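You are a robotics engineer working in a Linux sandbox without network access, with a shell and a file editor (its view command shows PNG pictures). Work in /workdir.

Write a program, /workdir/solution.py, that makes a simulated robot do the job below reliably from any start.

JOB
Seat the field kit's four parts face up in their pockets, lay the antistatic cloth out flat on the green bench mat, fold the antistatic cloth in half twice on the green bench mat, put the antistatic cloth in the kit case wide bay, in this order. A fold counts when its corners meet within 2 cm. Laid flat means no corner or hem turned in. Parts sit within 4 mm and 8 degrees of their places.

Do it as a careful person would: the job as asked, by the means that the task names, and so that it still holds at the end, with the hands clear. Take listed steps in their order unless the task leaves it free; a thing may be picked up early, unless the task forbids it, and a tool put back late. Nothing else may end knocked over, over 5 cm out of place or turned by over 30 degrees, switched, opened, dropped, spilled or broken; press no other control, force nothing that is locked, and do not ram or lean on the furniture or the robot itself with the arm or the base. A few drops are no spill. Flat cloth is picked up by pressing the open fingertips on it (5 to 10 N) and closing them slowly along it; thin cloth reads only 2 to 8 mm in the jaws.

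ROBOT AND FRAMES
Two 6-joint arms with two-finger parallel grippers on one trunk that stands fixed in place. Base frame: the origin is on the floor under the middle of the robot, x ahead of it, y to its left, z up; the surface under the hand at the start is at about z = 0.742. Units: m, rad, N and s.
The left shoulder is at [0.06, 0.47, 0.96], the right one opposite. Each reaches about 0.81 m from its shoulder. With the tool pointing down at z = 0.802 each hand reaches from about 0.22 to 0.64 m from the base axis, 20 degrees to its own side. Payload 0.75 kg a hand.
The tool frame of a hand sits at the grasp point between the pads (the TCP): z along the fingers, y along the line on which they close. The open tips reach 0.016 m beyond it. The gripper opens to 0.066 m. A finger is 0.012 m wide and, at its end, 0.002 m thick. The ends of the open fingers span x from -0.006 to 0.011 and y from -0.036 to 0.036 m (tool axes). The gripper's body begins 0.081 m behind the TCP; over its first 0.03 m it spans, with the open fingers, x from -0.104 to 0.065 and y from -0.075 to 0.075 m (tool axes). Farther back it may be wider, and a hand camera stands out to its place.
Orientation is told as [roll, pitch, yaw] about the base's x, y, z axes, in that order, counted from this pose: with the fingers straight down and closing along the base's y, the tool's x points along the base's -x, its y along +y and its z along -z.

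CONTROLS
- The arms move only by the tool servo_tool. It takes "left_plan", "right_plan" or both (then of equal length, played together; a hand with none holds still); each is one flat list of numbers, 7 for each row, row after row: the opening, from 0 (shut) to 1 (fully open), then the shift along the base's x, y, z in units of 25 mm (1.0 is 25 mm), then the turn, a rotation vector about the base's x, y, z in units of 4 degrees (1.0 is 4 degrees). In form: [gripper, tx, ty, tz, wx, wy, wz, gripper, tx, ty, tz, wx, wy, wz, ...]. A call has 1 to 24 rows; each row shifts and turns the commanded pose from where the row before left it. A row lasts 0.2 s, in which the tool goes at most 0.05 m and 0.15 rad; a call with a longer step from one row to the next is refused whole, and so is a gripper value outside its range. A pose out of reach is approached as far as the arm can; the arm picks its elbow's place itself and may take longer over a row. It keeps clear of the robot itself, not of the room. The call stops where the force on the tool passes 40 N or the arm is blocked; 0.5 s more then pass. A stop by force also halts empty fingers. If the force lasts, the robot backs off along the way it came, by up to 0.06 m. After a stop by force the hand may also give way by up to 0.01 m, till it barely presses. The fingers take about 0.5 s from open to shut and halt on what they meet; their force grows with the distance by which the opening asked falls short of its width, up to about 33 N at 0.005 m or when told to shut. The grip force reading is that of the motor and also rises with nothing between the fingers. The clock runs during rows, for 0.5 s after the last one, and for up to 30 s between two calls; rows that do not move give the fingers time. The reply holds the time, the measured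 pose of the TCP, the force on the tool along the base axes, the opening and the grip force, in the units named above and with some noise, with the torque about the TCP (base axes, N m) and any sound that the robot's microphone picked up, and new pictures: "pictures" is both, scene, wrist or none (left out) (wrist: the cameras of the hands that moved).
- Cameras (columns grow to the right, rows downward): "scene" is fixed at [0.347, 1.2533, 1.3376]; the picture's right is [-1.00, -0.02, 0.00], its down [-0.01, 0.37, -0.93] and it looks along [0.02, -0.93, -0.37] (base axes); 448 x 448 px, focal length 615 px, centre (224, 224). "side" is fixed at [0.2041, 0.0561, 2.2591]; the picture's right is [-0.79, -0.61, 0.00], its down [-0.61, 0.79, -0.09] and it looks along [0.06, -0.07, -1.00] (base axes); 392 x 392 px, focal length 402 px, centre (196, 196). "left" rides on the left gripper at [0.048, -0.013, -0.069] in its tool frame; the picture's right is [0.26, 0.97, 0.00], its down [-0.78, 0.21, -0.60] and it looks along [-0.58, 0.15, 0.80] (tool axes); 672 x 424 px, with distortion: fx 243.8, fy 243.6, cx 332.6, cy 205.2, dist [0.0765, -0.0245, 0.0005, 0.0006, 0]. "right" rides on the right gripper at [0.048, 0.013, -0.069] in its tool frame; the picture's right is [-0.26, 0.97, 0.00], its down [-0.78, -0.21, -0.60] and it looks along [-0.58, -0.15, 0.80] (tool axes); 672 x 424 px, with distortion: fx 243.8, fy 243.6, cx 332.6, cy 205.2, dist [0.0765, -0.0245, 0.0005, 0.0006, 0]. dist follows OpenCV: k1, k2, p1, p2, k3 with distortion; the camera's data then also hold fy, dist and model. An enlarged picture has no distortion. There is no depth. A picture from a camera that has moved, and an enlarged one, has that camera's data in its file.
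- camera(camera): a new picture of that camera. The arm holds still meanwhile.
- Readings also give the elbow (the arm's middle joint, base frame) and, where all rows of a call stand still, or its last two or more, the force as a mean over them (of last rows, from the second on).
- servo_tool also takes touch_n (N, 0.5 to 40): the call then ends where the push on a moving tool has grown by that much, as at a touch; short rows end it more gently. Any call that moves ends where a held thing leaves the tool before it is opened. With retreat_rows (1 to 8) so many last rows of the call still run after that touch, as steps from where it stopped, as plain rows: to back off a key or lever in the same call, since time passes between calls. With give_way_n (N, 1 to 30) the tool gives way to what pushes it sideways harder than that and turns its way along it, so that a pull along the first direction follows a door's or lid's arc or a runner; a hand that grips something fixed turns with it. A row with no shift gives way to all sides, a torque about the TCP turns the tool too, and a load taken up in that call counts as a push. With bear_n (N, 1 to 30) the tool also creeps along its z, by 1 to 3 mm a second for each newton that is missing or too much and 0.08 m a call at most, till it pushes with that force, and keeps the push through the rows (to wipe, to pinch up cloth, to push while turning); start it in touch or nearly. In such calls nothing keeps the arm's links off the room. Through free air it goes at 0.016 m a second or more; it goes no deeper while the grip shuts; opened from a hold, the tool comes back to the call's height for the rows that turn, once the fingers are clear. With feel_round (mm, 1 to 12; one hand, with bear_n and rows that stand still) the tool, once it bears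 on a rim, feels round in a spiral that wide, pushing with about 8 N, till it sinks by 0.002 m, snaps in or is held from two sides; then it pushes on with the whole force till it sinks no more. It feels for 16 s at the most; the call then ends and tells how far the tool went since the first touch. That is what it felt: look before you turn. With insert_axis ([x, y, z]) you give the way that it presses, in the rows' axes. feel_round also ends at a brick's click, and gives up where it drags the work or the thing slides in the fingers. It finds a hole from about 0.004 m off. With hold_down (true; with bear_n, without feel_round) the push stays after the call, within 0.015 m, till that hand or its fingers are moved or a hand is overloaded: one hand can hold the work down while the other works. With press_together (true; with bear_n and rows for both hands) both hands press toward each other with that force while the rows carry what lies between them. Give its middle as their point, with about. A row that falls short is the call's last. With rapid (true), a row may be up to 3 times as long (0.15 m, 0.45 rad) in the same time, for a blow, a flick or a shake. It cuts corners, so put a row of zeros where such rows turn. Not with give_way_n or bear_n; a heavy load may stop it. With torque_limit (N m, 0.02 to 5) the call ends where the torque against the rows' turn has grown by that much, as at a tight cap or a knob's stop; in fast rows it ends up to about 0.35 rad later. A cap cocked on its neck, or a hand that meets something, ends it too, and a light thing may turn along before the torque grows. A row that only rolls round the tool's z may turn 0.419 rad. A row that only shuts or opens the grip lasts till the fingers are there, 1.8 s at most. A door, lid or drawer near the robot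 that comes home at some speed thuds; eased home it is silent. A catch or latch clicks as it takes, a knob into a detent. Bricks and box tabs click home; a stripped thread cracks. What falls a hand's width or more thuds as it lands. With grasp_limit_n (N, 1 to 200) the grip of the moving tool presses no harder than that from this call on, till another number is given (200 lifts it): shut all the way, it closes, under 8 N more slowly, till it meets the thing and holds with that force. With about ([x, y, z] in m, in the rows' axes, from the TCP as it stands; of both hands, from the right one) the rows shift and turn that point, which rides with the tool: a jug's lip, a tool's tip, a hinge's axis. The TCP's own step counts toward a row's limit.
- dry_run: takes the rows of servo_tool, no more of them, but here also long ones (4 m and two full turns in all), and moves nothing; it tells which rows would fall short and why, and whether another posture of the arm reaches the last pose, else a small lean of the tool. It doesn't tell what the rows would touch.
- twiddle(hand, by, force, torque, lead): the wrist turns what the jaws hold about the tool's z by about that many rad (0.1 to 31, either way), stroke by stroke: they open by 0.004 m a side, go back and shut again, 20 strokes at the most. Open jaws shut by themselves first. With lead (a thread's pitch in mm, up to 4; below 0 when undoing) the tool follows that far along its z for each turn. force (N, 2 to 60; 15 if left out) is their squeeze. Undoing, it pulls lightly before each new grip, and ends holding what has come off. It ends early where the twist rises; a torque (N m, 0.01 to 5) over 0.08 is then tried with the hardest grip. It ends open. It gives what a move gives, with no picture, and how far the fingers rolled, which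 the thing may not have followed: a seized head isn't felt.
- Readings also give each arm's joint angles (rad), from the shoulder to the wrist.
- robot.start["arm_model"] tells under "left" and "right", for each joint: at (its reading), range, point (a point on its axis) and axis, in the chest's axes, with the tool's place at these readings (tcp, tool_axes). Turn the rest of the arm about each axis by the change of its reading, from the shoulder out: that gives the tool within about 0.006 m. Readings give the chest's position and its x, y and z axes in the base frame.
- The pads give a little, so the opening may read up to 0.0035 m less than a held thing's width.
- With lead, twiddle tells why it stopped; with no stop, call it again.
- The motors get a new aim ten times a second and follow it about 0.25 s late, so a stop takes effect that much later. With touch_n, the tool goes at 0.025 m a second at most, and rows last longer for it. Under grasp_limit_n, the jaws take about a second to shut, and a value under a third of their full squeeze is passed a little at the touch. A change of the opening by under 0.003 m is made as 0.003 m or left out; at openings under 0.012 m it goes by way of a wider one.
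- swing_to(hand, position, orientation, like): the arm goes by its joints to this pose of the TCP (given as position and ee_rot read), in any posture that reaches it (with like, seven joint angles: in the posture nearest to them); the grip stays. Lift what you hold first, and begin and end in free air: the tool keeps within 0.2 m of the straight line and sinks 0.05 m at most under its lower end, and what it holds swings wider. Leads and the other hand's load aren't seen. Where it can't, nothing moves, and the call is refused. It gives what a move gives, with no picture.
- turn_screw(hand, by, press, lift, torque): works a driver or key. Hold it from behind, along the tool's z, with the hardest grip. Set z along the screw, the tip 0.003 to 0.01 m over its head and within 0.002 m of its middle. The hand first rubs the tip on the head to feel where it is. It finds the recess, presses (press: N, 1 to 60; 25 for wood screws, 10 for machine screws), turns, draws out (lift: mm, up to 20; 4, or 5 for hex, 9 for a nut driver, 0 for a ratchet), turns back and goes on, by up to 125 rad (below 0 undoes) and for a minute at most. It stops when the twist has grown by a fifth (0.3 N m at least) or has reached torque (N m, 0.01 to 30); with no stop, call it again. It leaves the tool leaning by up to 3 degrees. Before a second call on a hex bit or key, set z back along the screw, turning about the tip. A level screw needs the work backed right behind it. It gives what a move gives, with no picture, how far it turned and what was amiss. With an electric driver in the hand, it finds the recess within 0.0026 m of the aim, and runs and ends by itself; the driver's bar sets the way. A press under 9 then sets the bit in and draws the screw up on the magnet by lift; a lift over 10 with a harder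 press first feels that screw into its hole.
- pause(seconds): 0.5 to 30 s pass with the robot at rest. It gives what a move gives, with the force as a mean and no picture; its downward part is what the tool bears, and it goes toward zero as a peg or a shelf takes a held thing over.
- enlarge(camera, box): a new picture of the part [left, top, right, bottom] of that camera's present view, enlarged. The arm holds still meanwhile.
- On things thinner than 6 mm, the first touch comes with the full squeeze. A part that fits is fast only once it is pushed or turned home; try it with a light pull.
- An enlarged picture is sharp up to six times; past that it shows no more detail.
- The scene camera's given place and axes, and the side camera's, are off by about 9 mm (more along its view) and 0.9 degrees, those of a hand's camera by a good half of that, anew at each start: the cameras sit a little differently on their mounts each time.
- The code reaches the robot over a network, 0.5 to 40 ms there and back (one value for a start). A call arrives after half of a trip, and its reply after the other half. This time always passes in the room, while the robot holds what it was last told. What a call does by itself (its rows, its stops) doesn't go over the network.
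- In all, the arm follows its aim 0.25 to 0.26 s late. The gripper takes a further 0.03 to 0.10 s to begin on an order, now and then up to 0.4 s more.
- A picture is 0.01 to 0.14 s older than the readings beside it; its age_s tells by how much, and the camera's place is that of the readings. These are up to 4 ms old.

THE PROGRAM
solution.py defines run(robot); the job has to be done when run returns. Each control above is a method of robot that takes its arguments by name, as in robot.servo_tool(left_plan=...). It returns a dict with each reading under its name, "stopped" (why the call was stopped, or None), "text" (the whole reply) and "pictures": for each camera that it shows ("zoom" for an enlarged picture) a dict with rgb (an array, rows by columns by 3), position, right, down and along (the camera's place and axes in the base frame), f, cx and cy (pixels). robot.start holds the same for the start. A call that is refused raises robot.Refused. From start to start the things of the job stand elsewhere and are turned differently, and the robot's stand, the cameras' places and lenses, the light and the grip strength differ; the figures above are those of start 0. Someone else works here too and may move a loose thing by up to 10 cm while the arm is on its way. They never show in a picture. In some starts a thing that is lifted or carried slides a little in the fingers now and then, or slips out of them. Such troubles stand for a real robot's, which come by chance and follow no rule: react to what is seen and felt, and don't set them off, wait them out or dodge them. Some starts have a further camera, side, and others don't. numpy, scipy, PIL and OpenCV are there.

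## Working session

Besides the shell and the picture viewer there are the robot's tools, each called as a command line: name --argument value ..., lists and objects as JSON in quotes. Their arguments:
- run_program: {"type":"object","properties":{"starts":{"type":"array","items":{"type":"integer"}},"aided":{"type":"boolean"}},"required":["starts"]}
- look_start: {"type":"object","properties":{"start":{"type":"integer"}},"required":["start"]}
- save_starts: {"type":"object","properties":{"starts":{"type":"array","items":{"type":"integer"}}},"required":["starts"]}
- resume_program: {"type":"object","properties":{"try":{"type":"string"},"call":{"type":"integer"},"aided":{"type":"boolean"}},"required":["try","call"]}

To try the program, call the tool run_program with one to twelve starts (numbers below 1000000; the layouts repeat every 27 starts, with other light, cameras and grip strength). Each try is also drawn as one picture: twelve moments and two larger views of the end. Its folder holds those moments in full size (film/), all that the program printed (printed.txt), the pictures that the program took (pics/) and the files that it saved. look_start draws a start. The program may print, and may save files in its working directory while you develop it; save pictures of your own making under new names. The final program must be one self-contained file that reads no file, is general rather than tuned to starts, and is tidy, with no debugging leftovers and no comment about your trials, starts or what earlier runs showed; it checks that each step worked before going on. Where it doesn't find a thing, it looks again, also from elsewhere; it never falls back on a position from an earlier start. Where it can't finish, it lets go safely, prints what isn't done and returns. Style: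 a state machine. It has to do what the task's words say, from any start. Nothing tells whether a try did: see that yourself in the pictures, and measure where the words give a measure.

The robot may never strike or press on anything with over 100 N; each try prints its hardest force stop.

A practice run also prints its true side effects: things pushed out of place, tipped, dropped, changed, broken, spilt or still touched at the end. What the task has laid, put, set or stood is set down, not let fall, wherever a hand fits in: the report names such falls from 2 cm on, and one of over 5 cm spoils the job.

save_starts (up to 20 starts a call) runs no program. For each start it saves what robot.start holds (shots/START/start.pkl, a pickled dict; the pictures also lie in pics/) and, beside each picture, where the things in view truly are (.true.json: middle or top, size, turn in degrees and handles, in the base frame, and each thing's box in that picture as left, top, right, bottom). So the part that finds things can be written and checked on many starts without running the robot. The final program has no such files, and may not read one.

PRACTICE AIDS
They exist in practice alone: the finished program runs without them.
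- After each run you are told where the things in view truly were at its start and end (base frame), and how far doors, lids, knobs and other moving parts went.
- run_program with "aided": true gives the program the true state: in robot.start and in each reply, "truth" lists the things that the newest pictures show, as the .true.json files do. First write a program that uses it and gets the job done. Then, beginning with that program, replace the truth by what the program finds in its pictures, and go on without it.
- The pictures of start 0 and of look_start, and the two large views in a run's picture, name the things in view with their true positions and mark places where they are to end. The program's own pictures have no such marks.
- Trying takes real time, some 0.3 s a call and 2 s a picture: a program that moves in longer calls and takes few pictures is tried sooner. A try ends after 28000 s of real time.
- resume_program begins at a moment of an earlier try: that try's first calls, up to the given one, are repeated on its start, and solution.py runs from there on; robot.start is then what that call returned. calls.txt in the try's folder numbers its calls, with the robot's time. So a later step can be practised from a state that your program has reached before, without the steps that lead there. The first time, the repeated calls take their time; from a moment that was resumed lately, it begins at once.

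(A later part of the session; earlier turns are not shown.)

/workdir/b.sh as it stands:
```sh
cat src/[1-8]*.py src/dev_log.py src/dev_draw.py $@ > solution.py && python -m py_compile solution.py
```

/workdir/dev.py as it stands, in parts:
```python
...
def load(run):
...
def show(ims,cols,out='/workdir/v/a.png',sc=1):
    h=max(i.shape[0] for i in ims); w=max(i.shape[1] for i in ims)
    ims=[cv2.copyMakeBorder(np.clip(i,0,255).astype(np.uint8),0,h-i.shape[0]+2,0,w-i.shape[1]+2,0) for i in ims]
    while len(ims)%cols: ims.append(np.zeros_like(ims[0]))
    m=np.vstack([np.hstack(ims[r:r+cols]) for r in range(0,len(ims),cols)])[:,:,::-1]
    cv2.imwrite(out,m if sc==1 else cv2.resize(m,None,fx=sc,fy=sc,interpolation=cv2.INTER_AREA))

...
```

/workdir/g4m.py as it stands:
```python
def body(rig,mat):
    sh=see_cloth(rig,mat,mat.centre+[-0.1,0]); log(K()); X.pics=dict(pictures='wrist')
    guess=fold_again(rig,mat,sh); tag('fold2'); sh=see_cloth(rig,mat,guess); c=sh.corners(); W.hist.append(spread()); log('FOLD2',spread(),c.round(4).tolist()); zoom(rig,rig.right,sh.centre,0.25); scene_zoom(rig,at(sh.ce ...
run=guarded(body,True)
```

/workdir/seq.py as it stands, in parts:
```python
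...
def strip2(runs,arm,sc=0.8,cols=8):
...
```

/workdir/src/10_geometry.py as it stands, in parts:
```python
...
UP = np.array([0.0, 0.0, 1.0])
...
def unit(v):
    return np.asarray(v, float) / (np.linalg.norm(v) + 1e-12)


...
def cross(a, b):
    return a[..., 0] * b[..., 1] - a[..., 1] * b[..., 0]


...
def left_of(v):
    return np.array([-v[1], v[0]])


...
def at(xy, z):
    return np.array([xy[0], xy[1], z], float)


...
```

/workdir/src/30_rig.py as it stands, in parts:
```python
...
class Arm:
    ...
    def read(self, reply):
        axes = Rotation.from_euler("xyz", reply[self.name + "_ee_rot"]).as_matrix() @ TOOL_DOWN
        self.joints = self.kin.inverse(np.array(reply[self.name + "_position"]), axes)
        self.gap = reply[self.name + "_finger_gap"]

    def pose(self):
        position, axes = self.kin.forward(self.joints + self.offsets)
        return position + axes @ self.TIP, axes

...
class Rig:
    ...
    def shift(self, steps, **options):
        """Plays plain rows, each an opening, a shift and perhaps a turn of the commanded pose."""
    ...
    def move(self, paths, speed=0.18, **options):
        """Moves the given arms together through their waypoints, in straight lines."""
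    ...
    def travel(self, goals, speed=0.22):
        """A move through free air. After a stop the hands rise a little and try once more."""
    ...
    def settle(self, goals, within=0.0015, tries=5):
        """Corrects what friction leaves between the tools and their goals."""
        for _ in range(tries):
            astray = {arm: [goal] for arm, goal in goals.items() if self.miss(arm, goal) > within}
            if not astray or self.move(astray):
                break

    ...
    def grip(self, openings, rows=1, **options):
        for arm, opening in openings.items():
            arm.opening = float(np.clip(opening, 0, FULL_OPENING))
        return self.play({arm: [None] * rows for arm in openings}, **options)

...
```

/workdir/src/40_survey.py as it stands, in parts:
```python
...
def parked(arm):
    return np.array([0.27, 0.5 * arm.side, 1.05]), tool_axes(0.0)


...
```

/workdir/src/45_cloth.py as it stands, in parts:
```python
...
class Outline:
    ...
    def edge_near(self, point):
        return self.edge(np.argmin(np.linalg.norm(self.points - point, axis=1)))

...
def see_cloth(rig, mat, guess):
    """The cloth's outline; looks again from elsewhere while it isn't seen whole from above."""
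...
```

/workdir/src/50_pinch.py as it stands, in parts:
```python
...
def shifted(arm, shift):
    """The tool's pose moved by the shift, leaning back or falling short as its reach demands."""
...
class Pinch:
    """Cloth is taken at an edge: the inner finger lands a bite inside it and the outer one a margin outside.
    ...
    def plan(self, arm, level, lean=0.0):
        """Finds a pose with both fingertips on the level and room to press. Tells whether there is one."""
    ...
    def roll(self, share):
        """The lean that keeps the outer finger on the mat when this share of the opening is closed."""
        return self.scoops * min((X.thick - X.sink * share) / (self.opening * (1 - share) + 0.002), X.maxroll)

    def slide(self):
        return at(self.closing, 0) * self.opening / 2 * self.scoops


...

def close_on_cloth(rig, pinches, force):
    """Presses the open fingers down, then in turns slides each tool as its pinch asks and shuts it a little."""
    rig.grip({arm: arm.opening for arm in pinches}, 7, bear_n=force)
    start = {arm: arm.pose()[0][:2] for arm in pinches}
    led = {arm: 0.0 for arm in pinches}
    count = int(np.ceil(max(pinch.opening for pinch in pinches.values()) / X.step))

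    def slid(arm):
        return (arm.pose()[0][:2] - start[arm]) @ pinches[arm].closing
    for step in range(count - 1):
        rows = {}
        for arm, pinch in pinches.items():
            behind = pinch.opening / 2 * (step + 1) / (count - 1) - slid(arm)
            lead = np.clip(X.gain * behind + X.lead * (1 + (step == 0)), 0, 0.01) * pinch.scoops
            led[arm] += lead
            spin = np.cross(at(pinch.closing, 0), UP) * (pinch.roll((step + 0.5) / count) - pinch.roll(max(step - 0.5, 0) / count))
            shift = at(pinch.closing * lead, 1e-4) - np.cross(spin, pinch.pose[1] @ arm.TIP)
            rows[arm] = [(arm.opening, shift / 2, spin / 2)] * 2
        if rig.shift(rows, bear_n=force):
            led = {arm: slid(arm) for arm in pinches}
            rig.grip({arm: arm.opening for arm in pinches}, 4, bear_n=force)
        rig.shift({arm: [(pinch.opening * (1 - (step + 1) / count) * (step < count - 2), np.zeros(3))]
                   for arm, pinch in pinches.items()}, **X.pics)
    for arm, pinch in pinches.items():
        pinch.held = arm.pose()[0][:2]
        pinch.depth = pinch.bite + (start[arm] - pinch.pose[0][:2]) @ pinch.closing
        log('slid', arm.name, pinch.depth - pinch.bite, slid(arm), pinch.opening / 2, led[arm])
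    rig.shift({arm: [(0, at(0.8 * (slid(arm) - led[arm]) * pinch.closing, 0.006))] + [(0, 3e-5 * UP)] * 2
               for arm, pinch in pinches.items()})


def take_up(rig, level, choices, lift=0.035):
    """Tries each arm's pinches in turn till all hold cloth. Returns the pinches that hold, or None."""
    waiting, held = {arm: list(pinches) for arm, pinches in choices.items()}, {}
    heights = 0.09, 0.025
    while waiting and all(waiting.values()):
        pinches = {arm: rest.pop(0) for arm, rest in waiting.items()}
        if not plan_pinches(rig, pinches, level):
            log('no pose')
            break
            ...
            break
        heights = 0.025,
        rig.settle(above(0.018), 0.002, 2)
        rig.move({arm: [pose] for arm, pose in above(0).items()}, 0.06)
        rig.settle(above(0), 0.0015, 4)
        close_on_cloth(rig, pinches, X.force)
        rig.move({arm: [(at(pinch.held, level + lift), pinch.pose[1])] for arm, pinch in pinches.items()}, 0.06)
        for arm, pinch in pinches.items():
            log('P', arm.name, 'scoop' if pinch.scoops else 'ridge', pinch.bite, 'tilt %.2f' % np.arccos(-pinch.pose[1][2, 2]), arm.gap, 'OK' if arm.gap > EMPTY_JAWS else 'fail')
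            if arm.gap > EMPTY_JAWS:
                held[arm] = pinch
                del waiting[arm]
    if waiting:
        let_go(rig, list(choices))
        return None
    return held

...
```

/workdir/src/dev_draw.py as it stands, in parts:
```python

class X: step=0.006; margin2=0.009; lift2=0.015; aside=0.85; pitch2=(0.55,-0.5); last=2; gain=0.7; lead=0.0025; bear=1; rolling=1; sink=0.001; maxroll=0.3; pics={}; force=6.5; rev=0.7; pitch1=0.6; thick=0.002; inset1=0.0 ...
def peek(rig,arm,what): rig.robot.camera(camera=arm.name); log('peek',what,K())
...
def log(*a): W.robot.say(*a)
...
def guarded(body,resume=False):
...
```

resume_program --try "030_start17" --call 190 --aided true

```text
start 17: the program ran to its end; ended at 316 s after 87 calls; force stops 0; side effects: none; picture: runs/041_start17/film.png
truly, at the start (base frame, m): strap tester middle [0.313, 0.3, 0.757], turned -85.0 degrees; earthing block middle [0.413, 0.451, 0.759], turned -77.0 degrees; fuse pack middle [0.301, 0.373, 0.757], turned -8.0 degrees; cord reel middle [0.312, 0.185, 0.756], turned -99.0 degrees; antistatic cloth middle [0.45, -0.503, 0.758], its own corners [[0.319, -0.489, 0.741], [0.443, -0.444, 0.741], [0.526, -0.598, 0.741], [0.433, -0.604, 0.741]], 27% lying open; green bench mat top [0.5, -0.09, 0.742], turned -90.0 degrees; kit case wide bay top [0.565, 0.272, 0.744], turned -90.0 degrees; kit case middle [0.528, 0.272, 0.753], turned -180.0 degrees
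truly, at the end (base frame, m): strap tester middle [0.313, 0.3, 0.757], turned -85.0 degrees; earthing block middle [0.413, 0.451, 0.759], turned -77.0 degrees; fuse pack middle [0.301, 0.373, 0.757], turned -8.0 degrees; cord reel middle [0.312, 0.185, 0.756], turned -99.0 degrees; antistatic cloth middle [0.38, -0.031, 0.748], its own corners [[0.326, -0.127, 0.748], [0.302, -0.093, 0.744], [0.29, -0.112, 0.743], [0.307, -0.104, 0.767]], 27% lying open; green bench mat top [0.5, -0.09, 0.742], turned -90.0 degrees; kit case wide bay top [0.565, 0.272, 0.744], turned -90.0 degrees
316.0 [22, 26, 30, 35, 39, 42]
```

```bash
cd /workdir && for R in $(ls runs | tail -2); do cut -c1-170 runs/$R/log.txt | tail -n +4 | grep -v 'held thing'; done; python -c "
from seq import *
import os
R=sorted(os.listdir('runs'))[-2:]
show(strip2(R,'right',0.85,7),7)"
```

```text
28 t239 slid left 0.003 0.0263 0.0205 0.0215
30 t242 P left scoop 0.032 tilt 0.05 0.002 OK
48 t267 slid right -0.0001 0.0214 0.0205 0.0335
50 t269 P right scoop 0.032 tilt 0.30 0.0068 OK
52 t270 peek R pinched [[301, 43, 61], [325, 23, 86], [299, -273, 3], [290, -279, 1]]
53 t270 peek L pinched [[301, 43, 61], [325, 23, 86], [299, -273, 3], [290, -279, 1]]
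58 t277 end [ 0.3546 -0.0952  1.3994  0.1716] [ 0.3694 -0.1002  1.6127] 79 4 49 [[296, 62, 142], [328, 40, 169], [277, -80, 3], [269, -88, 1]]
64 t284 placed [array([-1.1566,  1.5373, 16.9589]), array([ 1.2914,  0.1118, 19.7578])] [np.float64(0.035017202580177376), np.float64(0.031858825671760564)]
65 t284 peek placed [[285, -45, 29], [314, -74, 54], [277, -80, 3], [269, -88, 1]]
81 t298 SEEN 3 fold2 0.25 0.26 [[273, -89, 20], [293, -110, 8], [276, -80, 3], [269, -88, 1]] [91, 96, 114, 123, 141]
81 t298 FOLD2 [11, 19, 19, 31, 33, 35] [[0.2863, 0.0706], [0.2719, -0.0991], [0.4387, -0.1192], [0.4623, 0.0543]]
85 t300 real 209.8269
28 t255 slid left 0.0023 0.0232 0.0205 0.0304
30 t257 P left scoop 0.032 tilt 0.07 0.0027 OK
50 t285 slid right -0.0024 0.0178 0.0205 0.0376
52 t287 P right scoop 0.032 tilt 0.30 0.0029 OK
54 t288 peek R pinched [[348, 23, 70], [304, -270, 2], [286, -288, 1], [333, 31, 59]]
55 t288 peek L pinched [[348, 23, 69], [304, -270, 2], [286, -288, 1], [333, 29, 58]]
60 t294 end [ 0.3805 -0.1121  1.5093  0.1767] [ 0.3716 -0.1003  1.6241] 82 5 47 [[344, 55, 142], [306, -92, 2], [290, -112, 1], [328, 65, 133]]
66 t302 placed [array([-0.9305, -0.0097, 16.7875]), array([ 0.1774,  1.4564, 20.2042])] [np.float64(0.03425439958975038), np.float64(0.029607744440692658)]
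67 t302 peek placed [[341, -82, 29], [305, -91, 2], [290, -112, 1], [322, -71, 24]]
83 t315 SEEN 3 fold2 0.27 0.27 [[326, -127, 6], [302, -93, 2], [290, -112, 1], [307, -104, 25]] [101, 101, 114, 116]
83 t315 FOLD2 [22, 26, 30, 35, 39, 42] [[0.2954, 0.0594], [0.2978, -0.1194], [0.4659, -0.1304], [0.4835, 0.0509]]
87 t316 real 191.4667
0/0.3/7 2/0.4/8 7/0.7/8 10/0.4/11 15/0.6/11 19/0.8/10        
0/3.7/6 1/3.6/10 6/3.7/9 8/4.0/8 11/4.5/2S 14/4.9/4        
```

View /workdir/v/a.png

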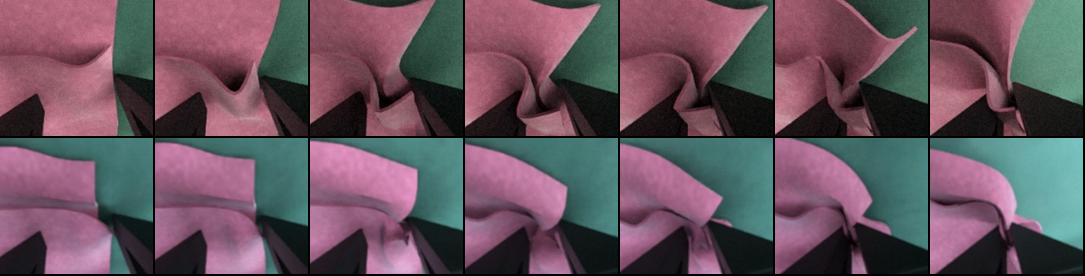

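```bash
cd /workdir && python - <<'E'
from dev import *
for run in('040_start4','041_start17'):
    L,rig,V,e=load(run); print(run)
    for i in range(12,56):
        n,kw,r=L[i]
        if 'left_position' not in r: continue
        a=rig.left if 'left_plan' in kw and i<33 else rig.right
        a.read(r); t=[x for x in r.get('truth',[]) or [] if 'cloth' in x['name']]
        k=(np.array(t[0]['own_corners'])*1e3-[0,0,742]).round().astype(int) if t else None
        if t or i in(12,13,14,15,29,30,31): print(i,a.name[0],(a.pose()[0]*1e3).round(),'g%.0f'%(a.gap*1e3),'' if k is None else k[np.argsort(-k[:,1])].tolist())
E
```

```text
040_start4
12 l [442.  54. 766.] g41 [[287, 60, 1], [298, 59, 3], [304, -280, 18], [300, -284, 2]]
13 l [442.  54. 752.] g41 [[287, 60, 1], [298, 59, 3], [304, -280, 18], [300, -284, 2]]
14 l [440.  56. 746.] g41 [[287, 60, 1], [298, 59, 3], [304, -280, 18], [300, -284, 2]]
15 l [441.  53. 750.] g41 [[287, 60, 1], [299, 59, 3], [304, -280, 18], [300, -284, 2]]
16 l [440.  51. 742.] g41 [[287, 60, 1], [300, 60, 2], [304, -280, 18], [300, -284, 2]]
17 l [443.  46. 742.] g41 [[303, 61, 2], [287, 60, 1], [304, -280, 18], [300, -284, 2]]
18 l [443.  44. 742.] g35 [[303, 61, 2], [287, 60, 1], [304, -280, 18], [300, -284, 2]]
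19 l [443.  44. 742.] g36 [[303, 61, 2], [287, 60, 1], [304, -280, 18], [300, -284, 2]]
20 l [444.  42. 742.] g29 [[303, 61, 2], [287, 60, 1], [304, -280, 18], [300, -284, 2]]
21 l [445.  37. 743.] g19 [[305, 61, 2], [288, 60, 1], [304, -280, 18], [300, -284, 2]]
22 l [445.  37. 742.] g24 [[305, 61, 2], [288, 60, 1], [304, -280, 18], [300, -284, 2]]
23 l [445.  37. 742.] g24 [[305, 61, 2], [288, 60, 1], [304, -280, 18], [300, -284, 2]]
24 l [445.  35. 742.] g17 [[305, 61, 2], [288, 60, 1], [304, -280, 18], [300, -284, 2]]
25 l [446.  32. 743.] g18 [[307, 62, 2], [289, 61, 1], [304, -280, 18], [300, -284, 2]]
26 l [447.  31. 743.] g12 [[292, 62, 1], [309, 62, 2], [304, -280, 18], [300, -284, 3]]
27 l [449.  27. 742.] g12 [[292, 62, 1], [310, 62, 2], [304, -280, 18], [300, -284, 3]]
28 l [449.  25. 743.] g4 [[292, 62, 1], [314, 62, 3], [304, -280, 18], [300, -284, 3]]
29 l [449.  25. 743.] g3 [[292, 62, 1], [314, 62, 2], [304, -280, 18], [300, -284, 3]]
30 l [447.  24. 757.] g2 [[291, 62, 1], [315, 62, 8], [304, -280, 18], [300, -284, 3]]
31 l [451.  25. 757.] g2 [[313, 63, 1], [292, 62, 1], [304, -280, 18], [300, -284, 3]]
32 r [331.  42. 772.] g41 [[313, 63, 1], [292, 62, 1], [304, -280, 18], [300, -284, 3]]
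33 r [338.  45. 765.] g41 [[313, 63, 1], [292, 62, 1], [304, -280, 18], [300, -284, 3]]
34 r [337.  48. 768.] g41 [[313, 63, 1], [292, 62, 1], [304, -280, 18], [300, -284, 3]]
35 r [338.  47. 749.] g41 [[313, 63, 1], [292, 62, 1], [304, -280, 18], [300, -284, 3]]
36 r [338.  47. 743.] g42 [[292, 62, 1], [313, 62, 1], [304, -280, 19], [300, -284, 3]]
37 r [338.  46. 743.] g40 [[292, 62, 1], [313, 62, 2], [304, -280, 19], [300, -284, 3]]
38 r [338.  44. 744.] g35 [[292, 62, 1], [314, 58, 3], [304, -279, 19], [300, -284, 3]]
39 r [338.  44. 744.] g35 [[292, 62, 1], [313, 58, 3], [304, -279, 19], [300, -284, 3]]
40 r [339.  43. 744.] g28 [[295, 62, 1], [315, 51, 9], [302, -278, 19], [300, -283, 3]]
41 r [338.  40. 744.] g30 [[297, 61, 1], [314, 50, 9], [302, -278, 19], [300, -283, 4]]
42 r [339.  37. 744.] g22 [[300, 56, 3], [319, 46, 20], [302, -278, 19], [300, -283, 4]]
43 r [339.  36. 744.] g22 [[300, 56, 2], [319, 44, 20], [302, -278, 19], [300, -283, 4]]
44 r [339.  34. 744.] g18 [[303, 56, 1], [321, 39, 25], [302, -278, 19], [300, -283, 4]]
45 r [339.  32. 744.] g17 [[303, 56, 1], [320, 39, 25], [302, -278, 19], [300, -283, 4]]
46 r [339.  29. 744.] g12 [[305, 55, 1], [320, 34, 25], [302, -278, 19], [300, -283, 4]]
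47 r [339.  26. 744.] g12 [[306, 51, 5], [320, 31, 24], [302, -278, 19], [300, -283, 4]]
48 r [339.  26. 744.] g8 [[307, 49, 7], [320, 29, 25], [302, -278, 19], [300, -283, 3]]
49 r [339.  26. 744.] g7 [[307, 49, 7], [321, 30, 25], [302, -278, 19], [300, -283, 3]]
50 r [340.  21. 745.] g7 [[310, 46, 6], [322, 24, 26], [302, -278, 19], [300, -283, 3]]
51 r [341.  26. 803.] g6 [[301, 43, 61], [325, 23, 86], [299, -273, 3], [290, -280, 1]]
54 r [338.  54. 877.] g2 [[296, 62, 142], [328, 40, 169], [277, -80, 3], [269, -88, 1]]
55 r [338.  54. 877.] g2 [[296, 62, 142], [328, 40, 169], [277, -80, 3], [269, -88, 1]]
041_start17
12 l [445.  43. 765.] g41 [[304, 49, 19], [304, 47, 1], [308, -282, 3], [286, -291, 1]]
13 l [446.  43. 767.] g41 [[304, 49, 19], [304, 47, 1], [308, -282, 3], [286, -291, 1]]
14 l [448.  41. 753.] g41 [[304, 49, 19], [304, 47, 1], [308, -282, 3], [286, -291, 1]]
15 l [446.  42. 749.] g41 [[303, 49, 19], [304, 47, 1], [308, -282, 3], [287, -291, 1]]
16 l [444.  40. 744.] g41 [[305, 52, 19], [304, 47, 1], [308, -282, 3], [287, -291, 1]]
17 l [446.  38. 744.] g42 [[306, 53, 20], [304, 47, 1], [308, -282, 3], [287, -291, 1]]
18 l [447.  37. 744.] g36 [[306, 54, 20], [304, 47, 1], [308, -282, 3], [287, -291, 1]]
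19 l [448.  35. 744.] g35 [[307, 54, 19], [304, 47, 1], [308, -282, 3], [287, -291, 1]]
20 l [448.  33. 744.] g29 [[308, 54, 20], [304, 47, 1], [308, -282, 3], [287, -291, 1]]
21 l [449.  30. 744.] g30 [[309, 55, 20], [304, 47, 1], [308, -282, 3], [287, -291, 1]]
22 l [450.  28. 744.] g22 [[310, 54, 21], [304, 47, 1], [308, -282, 3], [287, -291, 1]]
23 l [451.  26. 744.] g23 [[311, 54, 21], [304, 47, 1], [308, -282, 3], [287, -291, 1]]
24 l [451.  25. 744.] g18 [[312, 53, 23], [304, 47, 1], [308, -282, 3], [287, -291, 1]]
25 l [452.  23. 744.] g17 [[314, 52, 26], [304, 47, 1], [308, -282, 3], [287, -291, 1]]
26 l [456.  25. 744.] g10 [[321, 54, 30], [304, 47, 1], [308, -281, 3], [287, -291, 1]]
27 l [457.  19. 745.] g10 [[324, 55, 27], [304, 47, 1], [308, -281, 3], [287, -291, 1]]
28 l [459.  18. 745.] g3 [[332, 57, 26], [307, 47, 1], [308, -281, 3], [287, -291, 1]]
29 l [456.  21. 744.] g3 [[328, 58, 21], [307, 47, 1], [308, -281, 3], [287, -291, 1]]
30 l [459.  17. 766.] g3 [[335, 57, 18], [308, 48, 1], [307, -281, 3], [287, -292, 1]]
31 l [459.  18. 760.] g3 [[331, 59, 11], [308, 48, 1], [307, -280, 3], [287, -292, 1]]
32 r [345.  34. 770.] g41 [[332, 59, 12], [308, 48, 1], [307, -280, 3], [287, -292, 1]]
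33 r [347.  34. 766.] g41 [[332, 59, 13], [308, 48, 1], [307, -280, 3], [287, -292, 1]]
34 r [349.  36. 766.] g41 [[332, 59, 13], [308, 48, 1], [307, -280, 3], [287, -292, 1]]
35 r [351.  37. 754.] g41 [[332, 59, 13], [308, 48, 1], [307, -280, 3], [287, -292, 1]]
36 r [349.  33. 748.] g41 [[330, 55, 6], [308, 48, 2], [307, -280, 3], [287, -292, 1]]
37 r [348.  35. 749.] g41 [[329, 57, 8], [308, 48, 2], [307, -280, 3], [287, -292, 1]]
38 r [349.  38. 747.] g40 [[332, 58, 14], [308, 48, 3], [307, -279, 3], [287, -292, 1]]
39 r [348.  38. 747.] g40 [[333, 57, 15], [308, 48, 3], [307, -279, 3], [287, -292, 1]]
40 r [349.  35. 747.] g35 [[334, 54, 15], [308, 48, 3], [305, -276, 2], [287, -292, 1]]
41 r [349.  35. 747.] g35 [[333, 54, 15], [308, 48, 3], [305, -276, 2], [287, -292, 1]]
42 r [350.  34. 747.] g29 [[334, 49, 16], [308, 48, 3], [305, -276, 2], [287, -292, 1]]
43 r [349.  32. 747.] g29 [[308, 48, 5], [334, 47, 17], [305, -276, 2], [287, -292, 1]]
44 r [350.  29. 747.] g23 [[313, 47, 2], [333, 40, 21], [305, -276, 2], [287, -292, 1]]
45 r [349.  28. 747.] g23 [[318, 45, 2], [329, 26, 17], [305, -276, 2], [287, -292, 1]]
46 r [350.  27. 748.] g17 [[321, 42, 2], [343, 36, 16], [305, -276, 2], [287, -292, 1]]
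47 r [349.  24. 748.] g17 [[320, 40, 3], [341, 33, 15], [305, -276, 2], [287, -292, 1]]
48 r [349.  24. 748.] g11 [[318, 38, 11], [344, 30, 14], [305, -276, 2], [287, -292, 1]]
49 r [351.  21. 749.] g12 [[322, 37, 6], [346, 29, 15], [305, -276, 2], [287, -292, 1]]
50 r [350.  21. 748.] g3 [[326, 33, 4], [344, 24, 14], [305, -276, 2], [287, -292, 1]]
51 r [351.  32. 751.] g3 [[328, 41, 3], [345, 36, 17], [304, -275, 2], [287, -292, 1]]
52 r [349.  20. 753.] g3 [[327, 25, 5], [343, 23, 18], [304, -275, 2], [287, -292, 1]]
53 r [353.  22. 804.] g3 [[333, 29, 58], [348, 23, 70], [304, -270, 2], [286, -288, 1]]
```

```bash
cd /workdir && python - <<'E'
p='src/50_pinch.py'; s=open(p).read()
old=s[s.index('def close_on_cloth('):s.index('def take_up(')]
new='''def close_on_cloth(rig, pinches, force):
    """Presses the open fingers down, then in turns slides each tool as its pinch asks and shuts it a little."""
    rig.grip({arm: arm.opening for arm in pinches}, 7, bear_n=force)
    start = {arm: arm.pose()[0] for arm in pinches}
    led = {arm: np.zeros(3) for arm in pinches}
    count = int(np.ceil(max(pinch.opening for pinch in pinches.values()) / X.step))

    def slid(arm):
        return (arm.pose()[0] - start[arm]) * [1, 1, 0]
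    for step in range(count - 1):
        for attempt in range(X.attempts):
            rows = {}
            for arm, pinch in pinches.items():
                way = at(pinch.closing, 0)
                behind = pinch.slide() * (step + 1) / (count - 0.5) - slid(arm)
                lead = np.clip(behind @ way, 0, 0.006) * way + X.across * (behind - (behind @ way) * way)
                if attempt and np.linalg.norm(lead) < 0.002:
                    continue
                lead += way * X.lead * pinch.scoops * (step == 0) + 1e-4 * UP
                led[arm] += lead
                spin = np.cross(way, UP) * (pinch.roll((step + 0.5) / count) - pinch.roll(max(step - 0.5, 0) / count)) * (not attempt)
                rows[arm] = [(arm.opening, (lead - np.cross(spin, pinch.pose[1] @ arm.TIP)) / 2, spin / 2)] * 2
            if rows and rig.shift(rows, bear_n=force):
                led = {arm: slid(arm) for arm in pinches}
                rig.grip({arm: arm.opening for arm in pinches}, 4, bear_n=force)
        rig.shift({arm: [(pinch.opening * (1 - (step + 1) / count) * (step < count - 2), np.zeros(3))]
                   for arm, pinch in pinches.items()}, **X.pics)
    for arm, pinch in pinches.items():
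        pinch.held = arm.pose()[0][:2]
        pinch.depth = pinch.bite + (start[arm] - pinch.pose[0])[:2] @ pinch.closing
        log('slid', arm.name, pinch.depth - pinch.bite, slid(arm)[:2] @ pinch.closing, pinch.opening / 2, 'across', cross(pinch.closing, slid(arm)), led[arm][:2])
    rig.shift({arm: [(0, at(0.6 * (slid(arm) - led[arm]), 0.008))] + [(0, 3e-5 * UP)] * 2 for arm in pinches})


'''
s=s.replace(old,new)
open(p,'w').write(s)
p='src/dev_draw.py'; s=open(p).read()
s=s.replace("class X: ","class X: attempts=2; across=0.9; ").replace("bite2=0.032","bite2=0.02").replace("margin2=0.009","margin2=0.007")
open(p,'w').write(s)
E
cat > tr.py <<'E'
from dev import *
def corners(r):
    t=[x for x in r.get('truth',[]) or [] if 'cloth' in x['name']]
    return (np.array(t[0]['own_corners'])*1e3-[0,0,742]) if t else None
def track(L,ids):
    """corners kept in order over calls"""
    out={}; last=None
    for i in range(ids[0],ids[-1]+1):
        k=corners(L[i][2])
        if k is None: continue
        if last is None: k=k[np.lexsort((k[:,2],-(k[:,1]>k[:,1].mean()).astype(int)))]
        else: k=min((k[list(p)] for p in itertools.permutations(range(4))),key=lambda q:((q-last)**2).sum())
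        last=out[i]=k
    return {i:out[i].round().astype(int).tolist() for i in ids if i in out}
def marks(run,keys=('SEEN','slid',' P ','peek R',' end ','placed [','FOLD')):
    L,rig,V,e=load(run); M=[(int(l.split()[0]),' '.join(l.split()[2:])[:70]) for l in open(f'runs/{run}/log.txt') if any(k in l for k in keys)]
    T=track(L,[m[0] for m in M])
    for i,t in M: print(i,t if t.startswith(('slid','P ','FOLD')) else t[:10],T.get(i,'') if not t.startswith(('P ','FOLD')) else '')
if __name__=='__main__':
    for r in sys.argv[1:]: print(r); marks(r)
E
sh b.sh res.py g4m.py
```

```text
(no output)
```

resume_program --try "030_start4" --call 178 --aided true

```text
start 4: the program ran to its end; ended at 278 s after 64 calls; force stops 0; side effects: fk cloth is still touched; picture: runs/042_start4/film.png
truly, at the start (base frame, m): strap tester middle [0.316, 0.225, 0.757], turned 111.0 degrees; earthing block middle [0.443, 0.462, 0.759], turned -124.0 degrees; fuse pack middle [0.331, 0.481, 0.757], turned 179.0 degrees; cord reel middle [0.303, 0.305, 0.756], turned 123.0 degrees; antistatic cloth middle [0.511, -0.452, 0.757], its own corners [[0.38, -0.437, 0.741], [0.513, -0.388, 0.741], [0.569, -0.545, 0.741], [0.492, -0.563, 0.741]], 27% lying open; green bench mat top [0.5, -0.09, 0.742], turned -90.0 degrees; kit case wide bay top [0.565, 0.272, 0.744], turned -90.0 degrees; kit case middle [0.528, 0.272, 0.753], turned -180.0 degrees
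truly, at the end (base frame, m): strap tester middle [0.316, 0.225, 0.757], turned 111.0 degrees; earthing block middle [0.443, 0.462, 0.759], turned -124.0 degrees; fuse pack middle [0.331, 0.481, 0.757], turned 179.0 degrees; cord reel middle [0.303, 0.305, 0.756], turned 123.0 degrees; antistatic cloth middle [0.37, -0.036, 0.759], its own corners [[0.37, 0.053, 0.756], [0.296, -0.105, 0.806], [0.289, -0.102, 0.743], [0.308, -0.146, 0.743]], 25% lying open; green bench mat top [0.5, -0.09, 0.742], turned -90.0 degrees; kit case wide bay top [0.565, 0.272, 0.744], turned -90.0 degrees; kit case middle [0.529, 0.272, 0.753], turned -180.0 degrees
278.3 EXC Trouble('the cloth slipped out of a hand')
```

resume_program --try "030_start17" --call 190 --aided true

```text
start 17: the program ran to its end; ended at 306 s after 86 calls; force stops 0; side effects: none; picture: runs/043_start17/film.png
truly, at the start (base frame, m): strap tester middle [0.313, 0.3, 0.757], turned -85.0 degrees; earthing block middle [0.413, 0.451, 0.759], turned -77.0 degrees; fuse pack middle [0.301, 0.373, 0.757], turned -8.0 degrees; cord reel middle [0.312, 0.185, 0.756], turned -99.0 degrees; antistatic cloth middle [0.45, -0.503, 0.758], its own corners [[0.319, -0.489, 0.741], [0.443, -0.444, 0.741], [0.526, -0.598, 0.741], [0.433, -0.604, 0.741]], 27% lying open; green bench mat top [0.5, -0.09, 0.742], turned -90.0 degrees; kit case wide bay top [0.565, 0.272, 0.744], turned -90.0 degrees; kit case middle [0.528, 0.272, 0.753], turned -180.0 degrees
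truly, at the end (base frame, m): strap tester middle [0.313, 0.3, 0.757], turned -85.0 degrees; earthing block middle [0.413, 0.451, 0.759], turned -77.0 degrees; fuse pack middle [0.301, 0.373, 0.757], turned -8.0 degrees; cord reel middle [0.312, 0.185, 0.756], turned -99.0 degrees; antistatic cloth middle [0.389, -0.02, 0.748], its own corners [[0.33, -0.121, 0.743], [0.311, -0.081, 0.744], [0.306, -0.114, 0.743], [0.44, 0.031, 0.773]], 26% lying open; green bench mat top [0.5, -0.09, 0.742], turned -90.0 degrees; kit case wide bay top [0.565, 0.272, 0.744], turned -90.0 degrees
305.9 [25, 33, 44, 173, 190, 200]
```

```bash
cd /workdir && python tr.py $(ls runs | tail -2); python -c "
from seq import *
import os
R=sorted(os.listdir('runs'))[-2:]
show(strip2(R,'right',0.85,5)+strip2(R,'left',0.85,5),5)"
```

```text
042_start4
10 SEEN 1 hea [[287, 60, 1], [298, 59, 3], [300, -284, 2], [304, -280, 18]]
31 slid left 0.0026 0.0092 0.0135 across 0.0018 [-0.0193 -0.0179] [[288, 60, 1], [307, 62, 1], [300, -284, 2], [304, -280, 18]]
33 P left scoop 0.02 tilt 0.07 0.0034 OK 
53 slid right -0.0042 0.0143 0.0135 across 0.0023 [-0.0076 -0.0233] [[288, 60, 1], [325, 40, 2], [300, -283, 4], [302, -274, 19]]
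55 P right scoop 0.02 tilt 0.26 0.0027 OK 
57 peek R pin [[286, 60, 1], [328, 36, 56], [301, -283, 3], [300, -264, 16]]
63 end [ 0.33 [[368, 163, -1], [326, 50, 141], [308, -146, 1], [289, -101, 1]]
043_start17
10 SEEN 1 hea [[304, 47, 1], [304, 49, 19], [286, -291, 1], [308, -282, 3]]
28 slid left 0.0036 0.011 0.0135 across 0.0015 [-0.0072 -0.0144] [[304, 47, 1], [306, 51, 24], [287, -291, 1], [308, -282, 3]]
30 P left scoop 0.02 tilt 0.07 0.0027 OK 
49 slid right -0.0022 0.0074 0.0135 across 0.0056 [-0.0011 -0.0155] [[308, 48, 1], [327, 35, 32], [288, -292, 1], [299, -264, 3]]
51 P right scoop 0.02 tilt 0.41 0.0018 OK 
53 peek R pin [[315, 58, 2], [334, 32, 83], [288, -286, 1], [299, -258, 3]]
59 end [ 0.39 [[444, 91, 9], [325, 41, 151], [306, -114, 1], [311, -81, 3]]
65 placed [ar [[441, 29, 32], [340, -112, 24], [306, -114, 1], [311, -81, 2]]
66 peek place [[441, 29, 32], [340, -112, 24], [306, -114, 1], [311, -81, 2]]
82 SEEN 3 fol [[440, 31, 31], [330, -121, 1], [306, -114, 1], [311, -81, 2]]
82 FOLD2 [25, 33, 44, 173, 190, 200] [[0.3003, 0.0573], [0.3138, -0.119], 
0/0.4/7 3/0.7/9 9/0.3/11 12/0.6/12        
0/4.4/6 4/4.9/10 8/4.9/9 8/5.4/5        
0/-0.6/9 0/-0.3/9 1/-0.3/9 2/-0.3/13        
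0/-0.1/10 2/-0.1/10 4/0.2/8 6/0.5/9        
```

View /workdir/v/a.png

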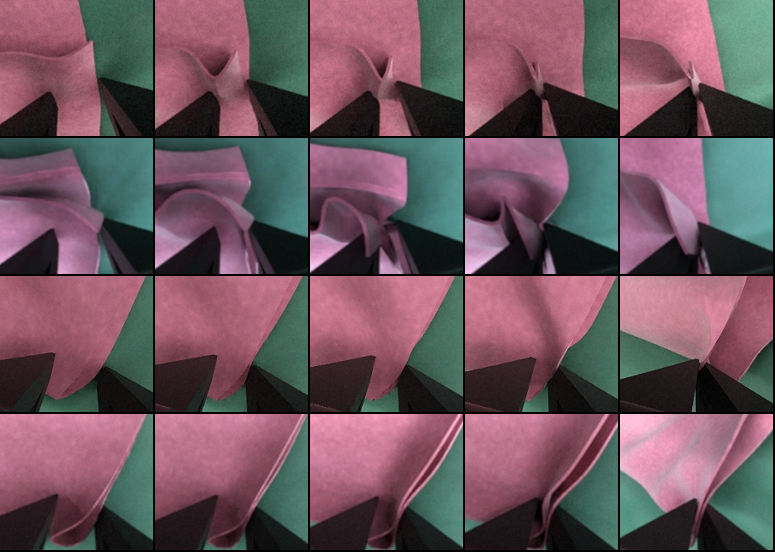

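```bash
cd /workdir && cat > h2m.py <<'E'
def body(rig,mat):
    L,R=rig.arms
    sh=see_cloth(rig,mat,mat.centre+[-0.1,0]); nl,nr,fr,fl=sh.corners(); u=unit(fl-nl); v=-left_of(u)
    T=[(R,nr+0.07*u+0.012*v+0.0*u,-v,'2lay'),(R,nl+0.06*u,v,'2lay'),(R,nl-0.02*u-0.0*v+0.06*v,v,'mat'),(L,fl-0.03*u,v,'2lay'),(L,fl-0.06*u-0.045*v,v,'mat')]
    T[0]=(R,nr+0.07*u,-v,'2lay'); T[2]=(R,nl+0.03*u-0.04*v,v,'mat')
    for a,p,d,name in T:
        o=rig.arms[a is L]; rig.travel({o:parked(o)})
        P=Pinch(p if name=='mat' else sh.edge_near(p)[0],d,0.03,0.009); X.thick=0.008; X.maxroll=0.5
        if not P.plan(a,mat.level): log('no pose'); continue
        a.opening=P.opening; tip,ax=P.pose
        rig.move({a:[(tip+0.08*UP,ax),(tip+0.02*UP,ax)]}); rig.settle({a:(tip+0.018*UP,ax)},0.002,2); rig.move({a:[(tip+0.003*UP,ax)]},0.06); rig.settle({a:(tip+0.003*UP,ax)},0.0015,3)
        rig.grip({a:a.opening},8,bear_n=7); way=at(P.closing,0); out=[]
        for s in [0]+[-1]*9+[1]*7:
            spin=np.cross(way,UP)*0.03*s
            if s: rig.shift({a:[(a.opening,(1e-4*UP-np.cross(spin,ax@a.TIP))/3,spin/3)]*3},bear_n=7)
            t,A=a.pose(); y=A[:,1]*np.sign(A[:,1]@way); out.append((y[2]*P.opening*1e3,(t[2]-mat.level)*1e3,(t-tip)@way*1e3))
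        log('V',a.name,name,'tilt %.2f'%np.arccos(-ax[2,2]),np.round(out,2).tolist())
        rig.move({a:[shifted(a,0.07*UP)]})
run=guarded(body,True)
E
sh b.sh res.py h2m.py
```

```text
(no output)
```

resume_program --try "030_start4" --call 178 --aided true

```text
start 4: the program ran to its end; ended at 359 s after 133 calls; force stops 0; side effects: none; picture: runs/044_start4/film.png
truly, at the start (base frame, m): strap tester middle [0.316, 0.225, 0.757], turned 111.0 degrees; earthing block middle [0.443, 0.462, 0.759], turned -124.0 degrees; fuse pack middle [0.331, 0.481, 0.757], turned 179.0 degrees; cord reel middle [0.303, 0.305, 0.756], turned 123.0 degrees; antistatic cloth middle [0.511, -0.452, 0.757], its own corners [[0.38, -0.437, 0.741], [0.513, -0.388, 0.741], [0.569, -0.545, 0.741], [0.492, -0.563, 0.741]], 27% lying open; green bench mat top [0.5, -0.09, 0.742], turned -90.0 degrees; kit case wide bay top [0.565, 0.272, 0.744], turned -90.0 degrees; kit case middle [0.528, 0.272, 0.753], turned -180.0 degrees
truly, at the end (base frame, m): strap tester middle [0.316, 0.225, 0.757], turned 111.0 degrees; earthing block middle [0.443, 0.462, 0.759], turned -124.0 degrees; fuse pack middle [0.331, 0.481, 0.757], turned 179.0 degrees; cord reel middle [0.303, 0.305, 0.756], turned 123.0 degrees; antistatic cloth middle [0.378, -0.11, 0.745], its own corners [[0.287, 0.06, 0.743], [0.307, 0.065, 0.743], [0.302, -0.278, 0.761], [0.3, -0.283, 0.745]], 50% lying open; green bench mat top [0.5, -0.09, 0.742], turned -90.0 degrees; kit case wide bay top [0.565, 0.272, 0.744], turned -90.0 degrees; kit case middle [0.528, 0.272, 0.753], turned -180.0 degrees
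358.7
```

resume_program --try "030_start17" --call 190 --aided true

```text
start 17: the program ran to its end; ended at 377 s after 137 calls; force stops 0; side effects: none; picture: runs/045_start17/film.png
truly, at the start (base frame, m): strap tester middle [0.313, 0.3, 0.757], turned -85.0 degrees; earthing block middle [0.413, 0.451, 0.759], turned -77.0 degrees; fuse pack middle [0.301, 0.373, 0.757], turned -8.0 degrees; cord reel middle [0.312, 0.185, 0.756], turned -99.0 degrees; antistatic cloth middle [0.45, -0.503, 0.758], its own corners [[0.319, -0.489, 0.741], [0.443, -0.444, 0.741], [0.526, -0.598, 0.741], [0.433, -0.604, 0.741]], 27% lying open; green bench mat top [0.5, -0.09, 0.742], turned -90.0 degrees; kit case wide bay top [0.565, 0.272, 0.744], turned -90.0 degrees; kit case middle [0.528, 0.272, 0.753], turned -180.0 degrees
truly, at the end (base frame, m): strap tester middle [0.313, 0.3, 0.757], turned -85.0 degrees; earthing block middle [0.413, 0.451, 0.759], turned -77.0 degrees; fuse pack middle [0.301, 0.373, 0.757], turned -8.0 degrees; cord reel middle [0.312, 0.185, 0.756], turned -99.0 degrees; antistatic cloth middle [0.376, -0.12, 0.745], its own corners [[0.305, 0.052, 0.758], [0.308, -0.282, 0.745], [0.286, -0.291, 0.743], [0.304, 0.047, 0.743]], 50% lying open; green bench mat top [0.5, -0.09, 0.742], turned -90.0 degrees; kit case wide bay top [0.565, 0.272, 0.744], turned -90.0 degrees; kit case middle [0.528, 0.272, 0.753], turned -180.0 degrees
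376.5
```

```bash
cd /workdir && python - <<'E'
import os,numpy as np,cv2
ims=[]
for R in sorted(os.listdir('runs'))[-2:]:
    row=[]
    for l in open(f'runs/{R}/log.txt'):
        if ' V ' in l:
            d=np.array(eval(l[l.index('[['):])); im=np.full((220,220,3),255,np.uint8); z0=d[:,1].min()
            f=lambda r,z:(int(60+r*16),int(200-(z-z0)*45))
            for r in range(-2,10,2): cv2.line(im,f(r,z0-1),f(r,z0+4),(220,220,220) if r else (150,150,150))
            for z in range(4): cv2.line(im,f(-4,z0+z),f(10,z0+z),(220,220,220))
            for i in range(len(d)-1): cv2.line(im,f(*d[i,:2]),f(*d[i+1,:2]),(0,0,255) if i<9 else (255,0,0),2)
            cv2.putText(im,' '.join(l.split()[3:7])+' z%.1f'%z0,(2,14),0,0.42,(0,0,0),1); row.append(im); print(d[[0,9,-1],2],end=' ')
    row+= [np.zeros((220,220,3),np.uint8)]*(5-len(row)); ims.append(np.hstack(row))
cv2.imwrite('v/a.png',np.vstack(ims))
E
```

```text
[-1.95 -1.43 -0.82] [5.63 4.58 4.93] [14.98  9.72  9.7 ] [ 5.8  11.26 11.77] [1.01 2.23 3.54] [-1.52 -0.8   1.16] [4.62 3.77 4.31] [9.66 6.23 6.38] [2.74 6.4  7.91] [2.51 4.15 5.68] 
```

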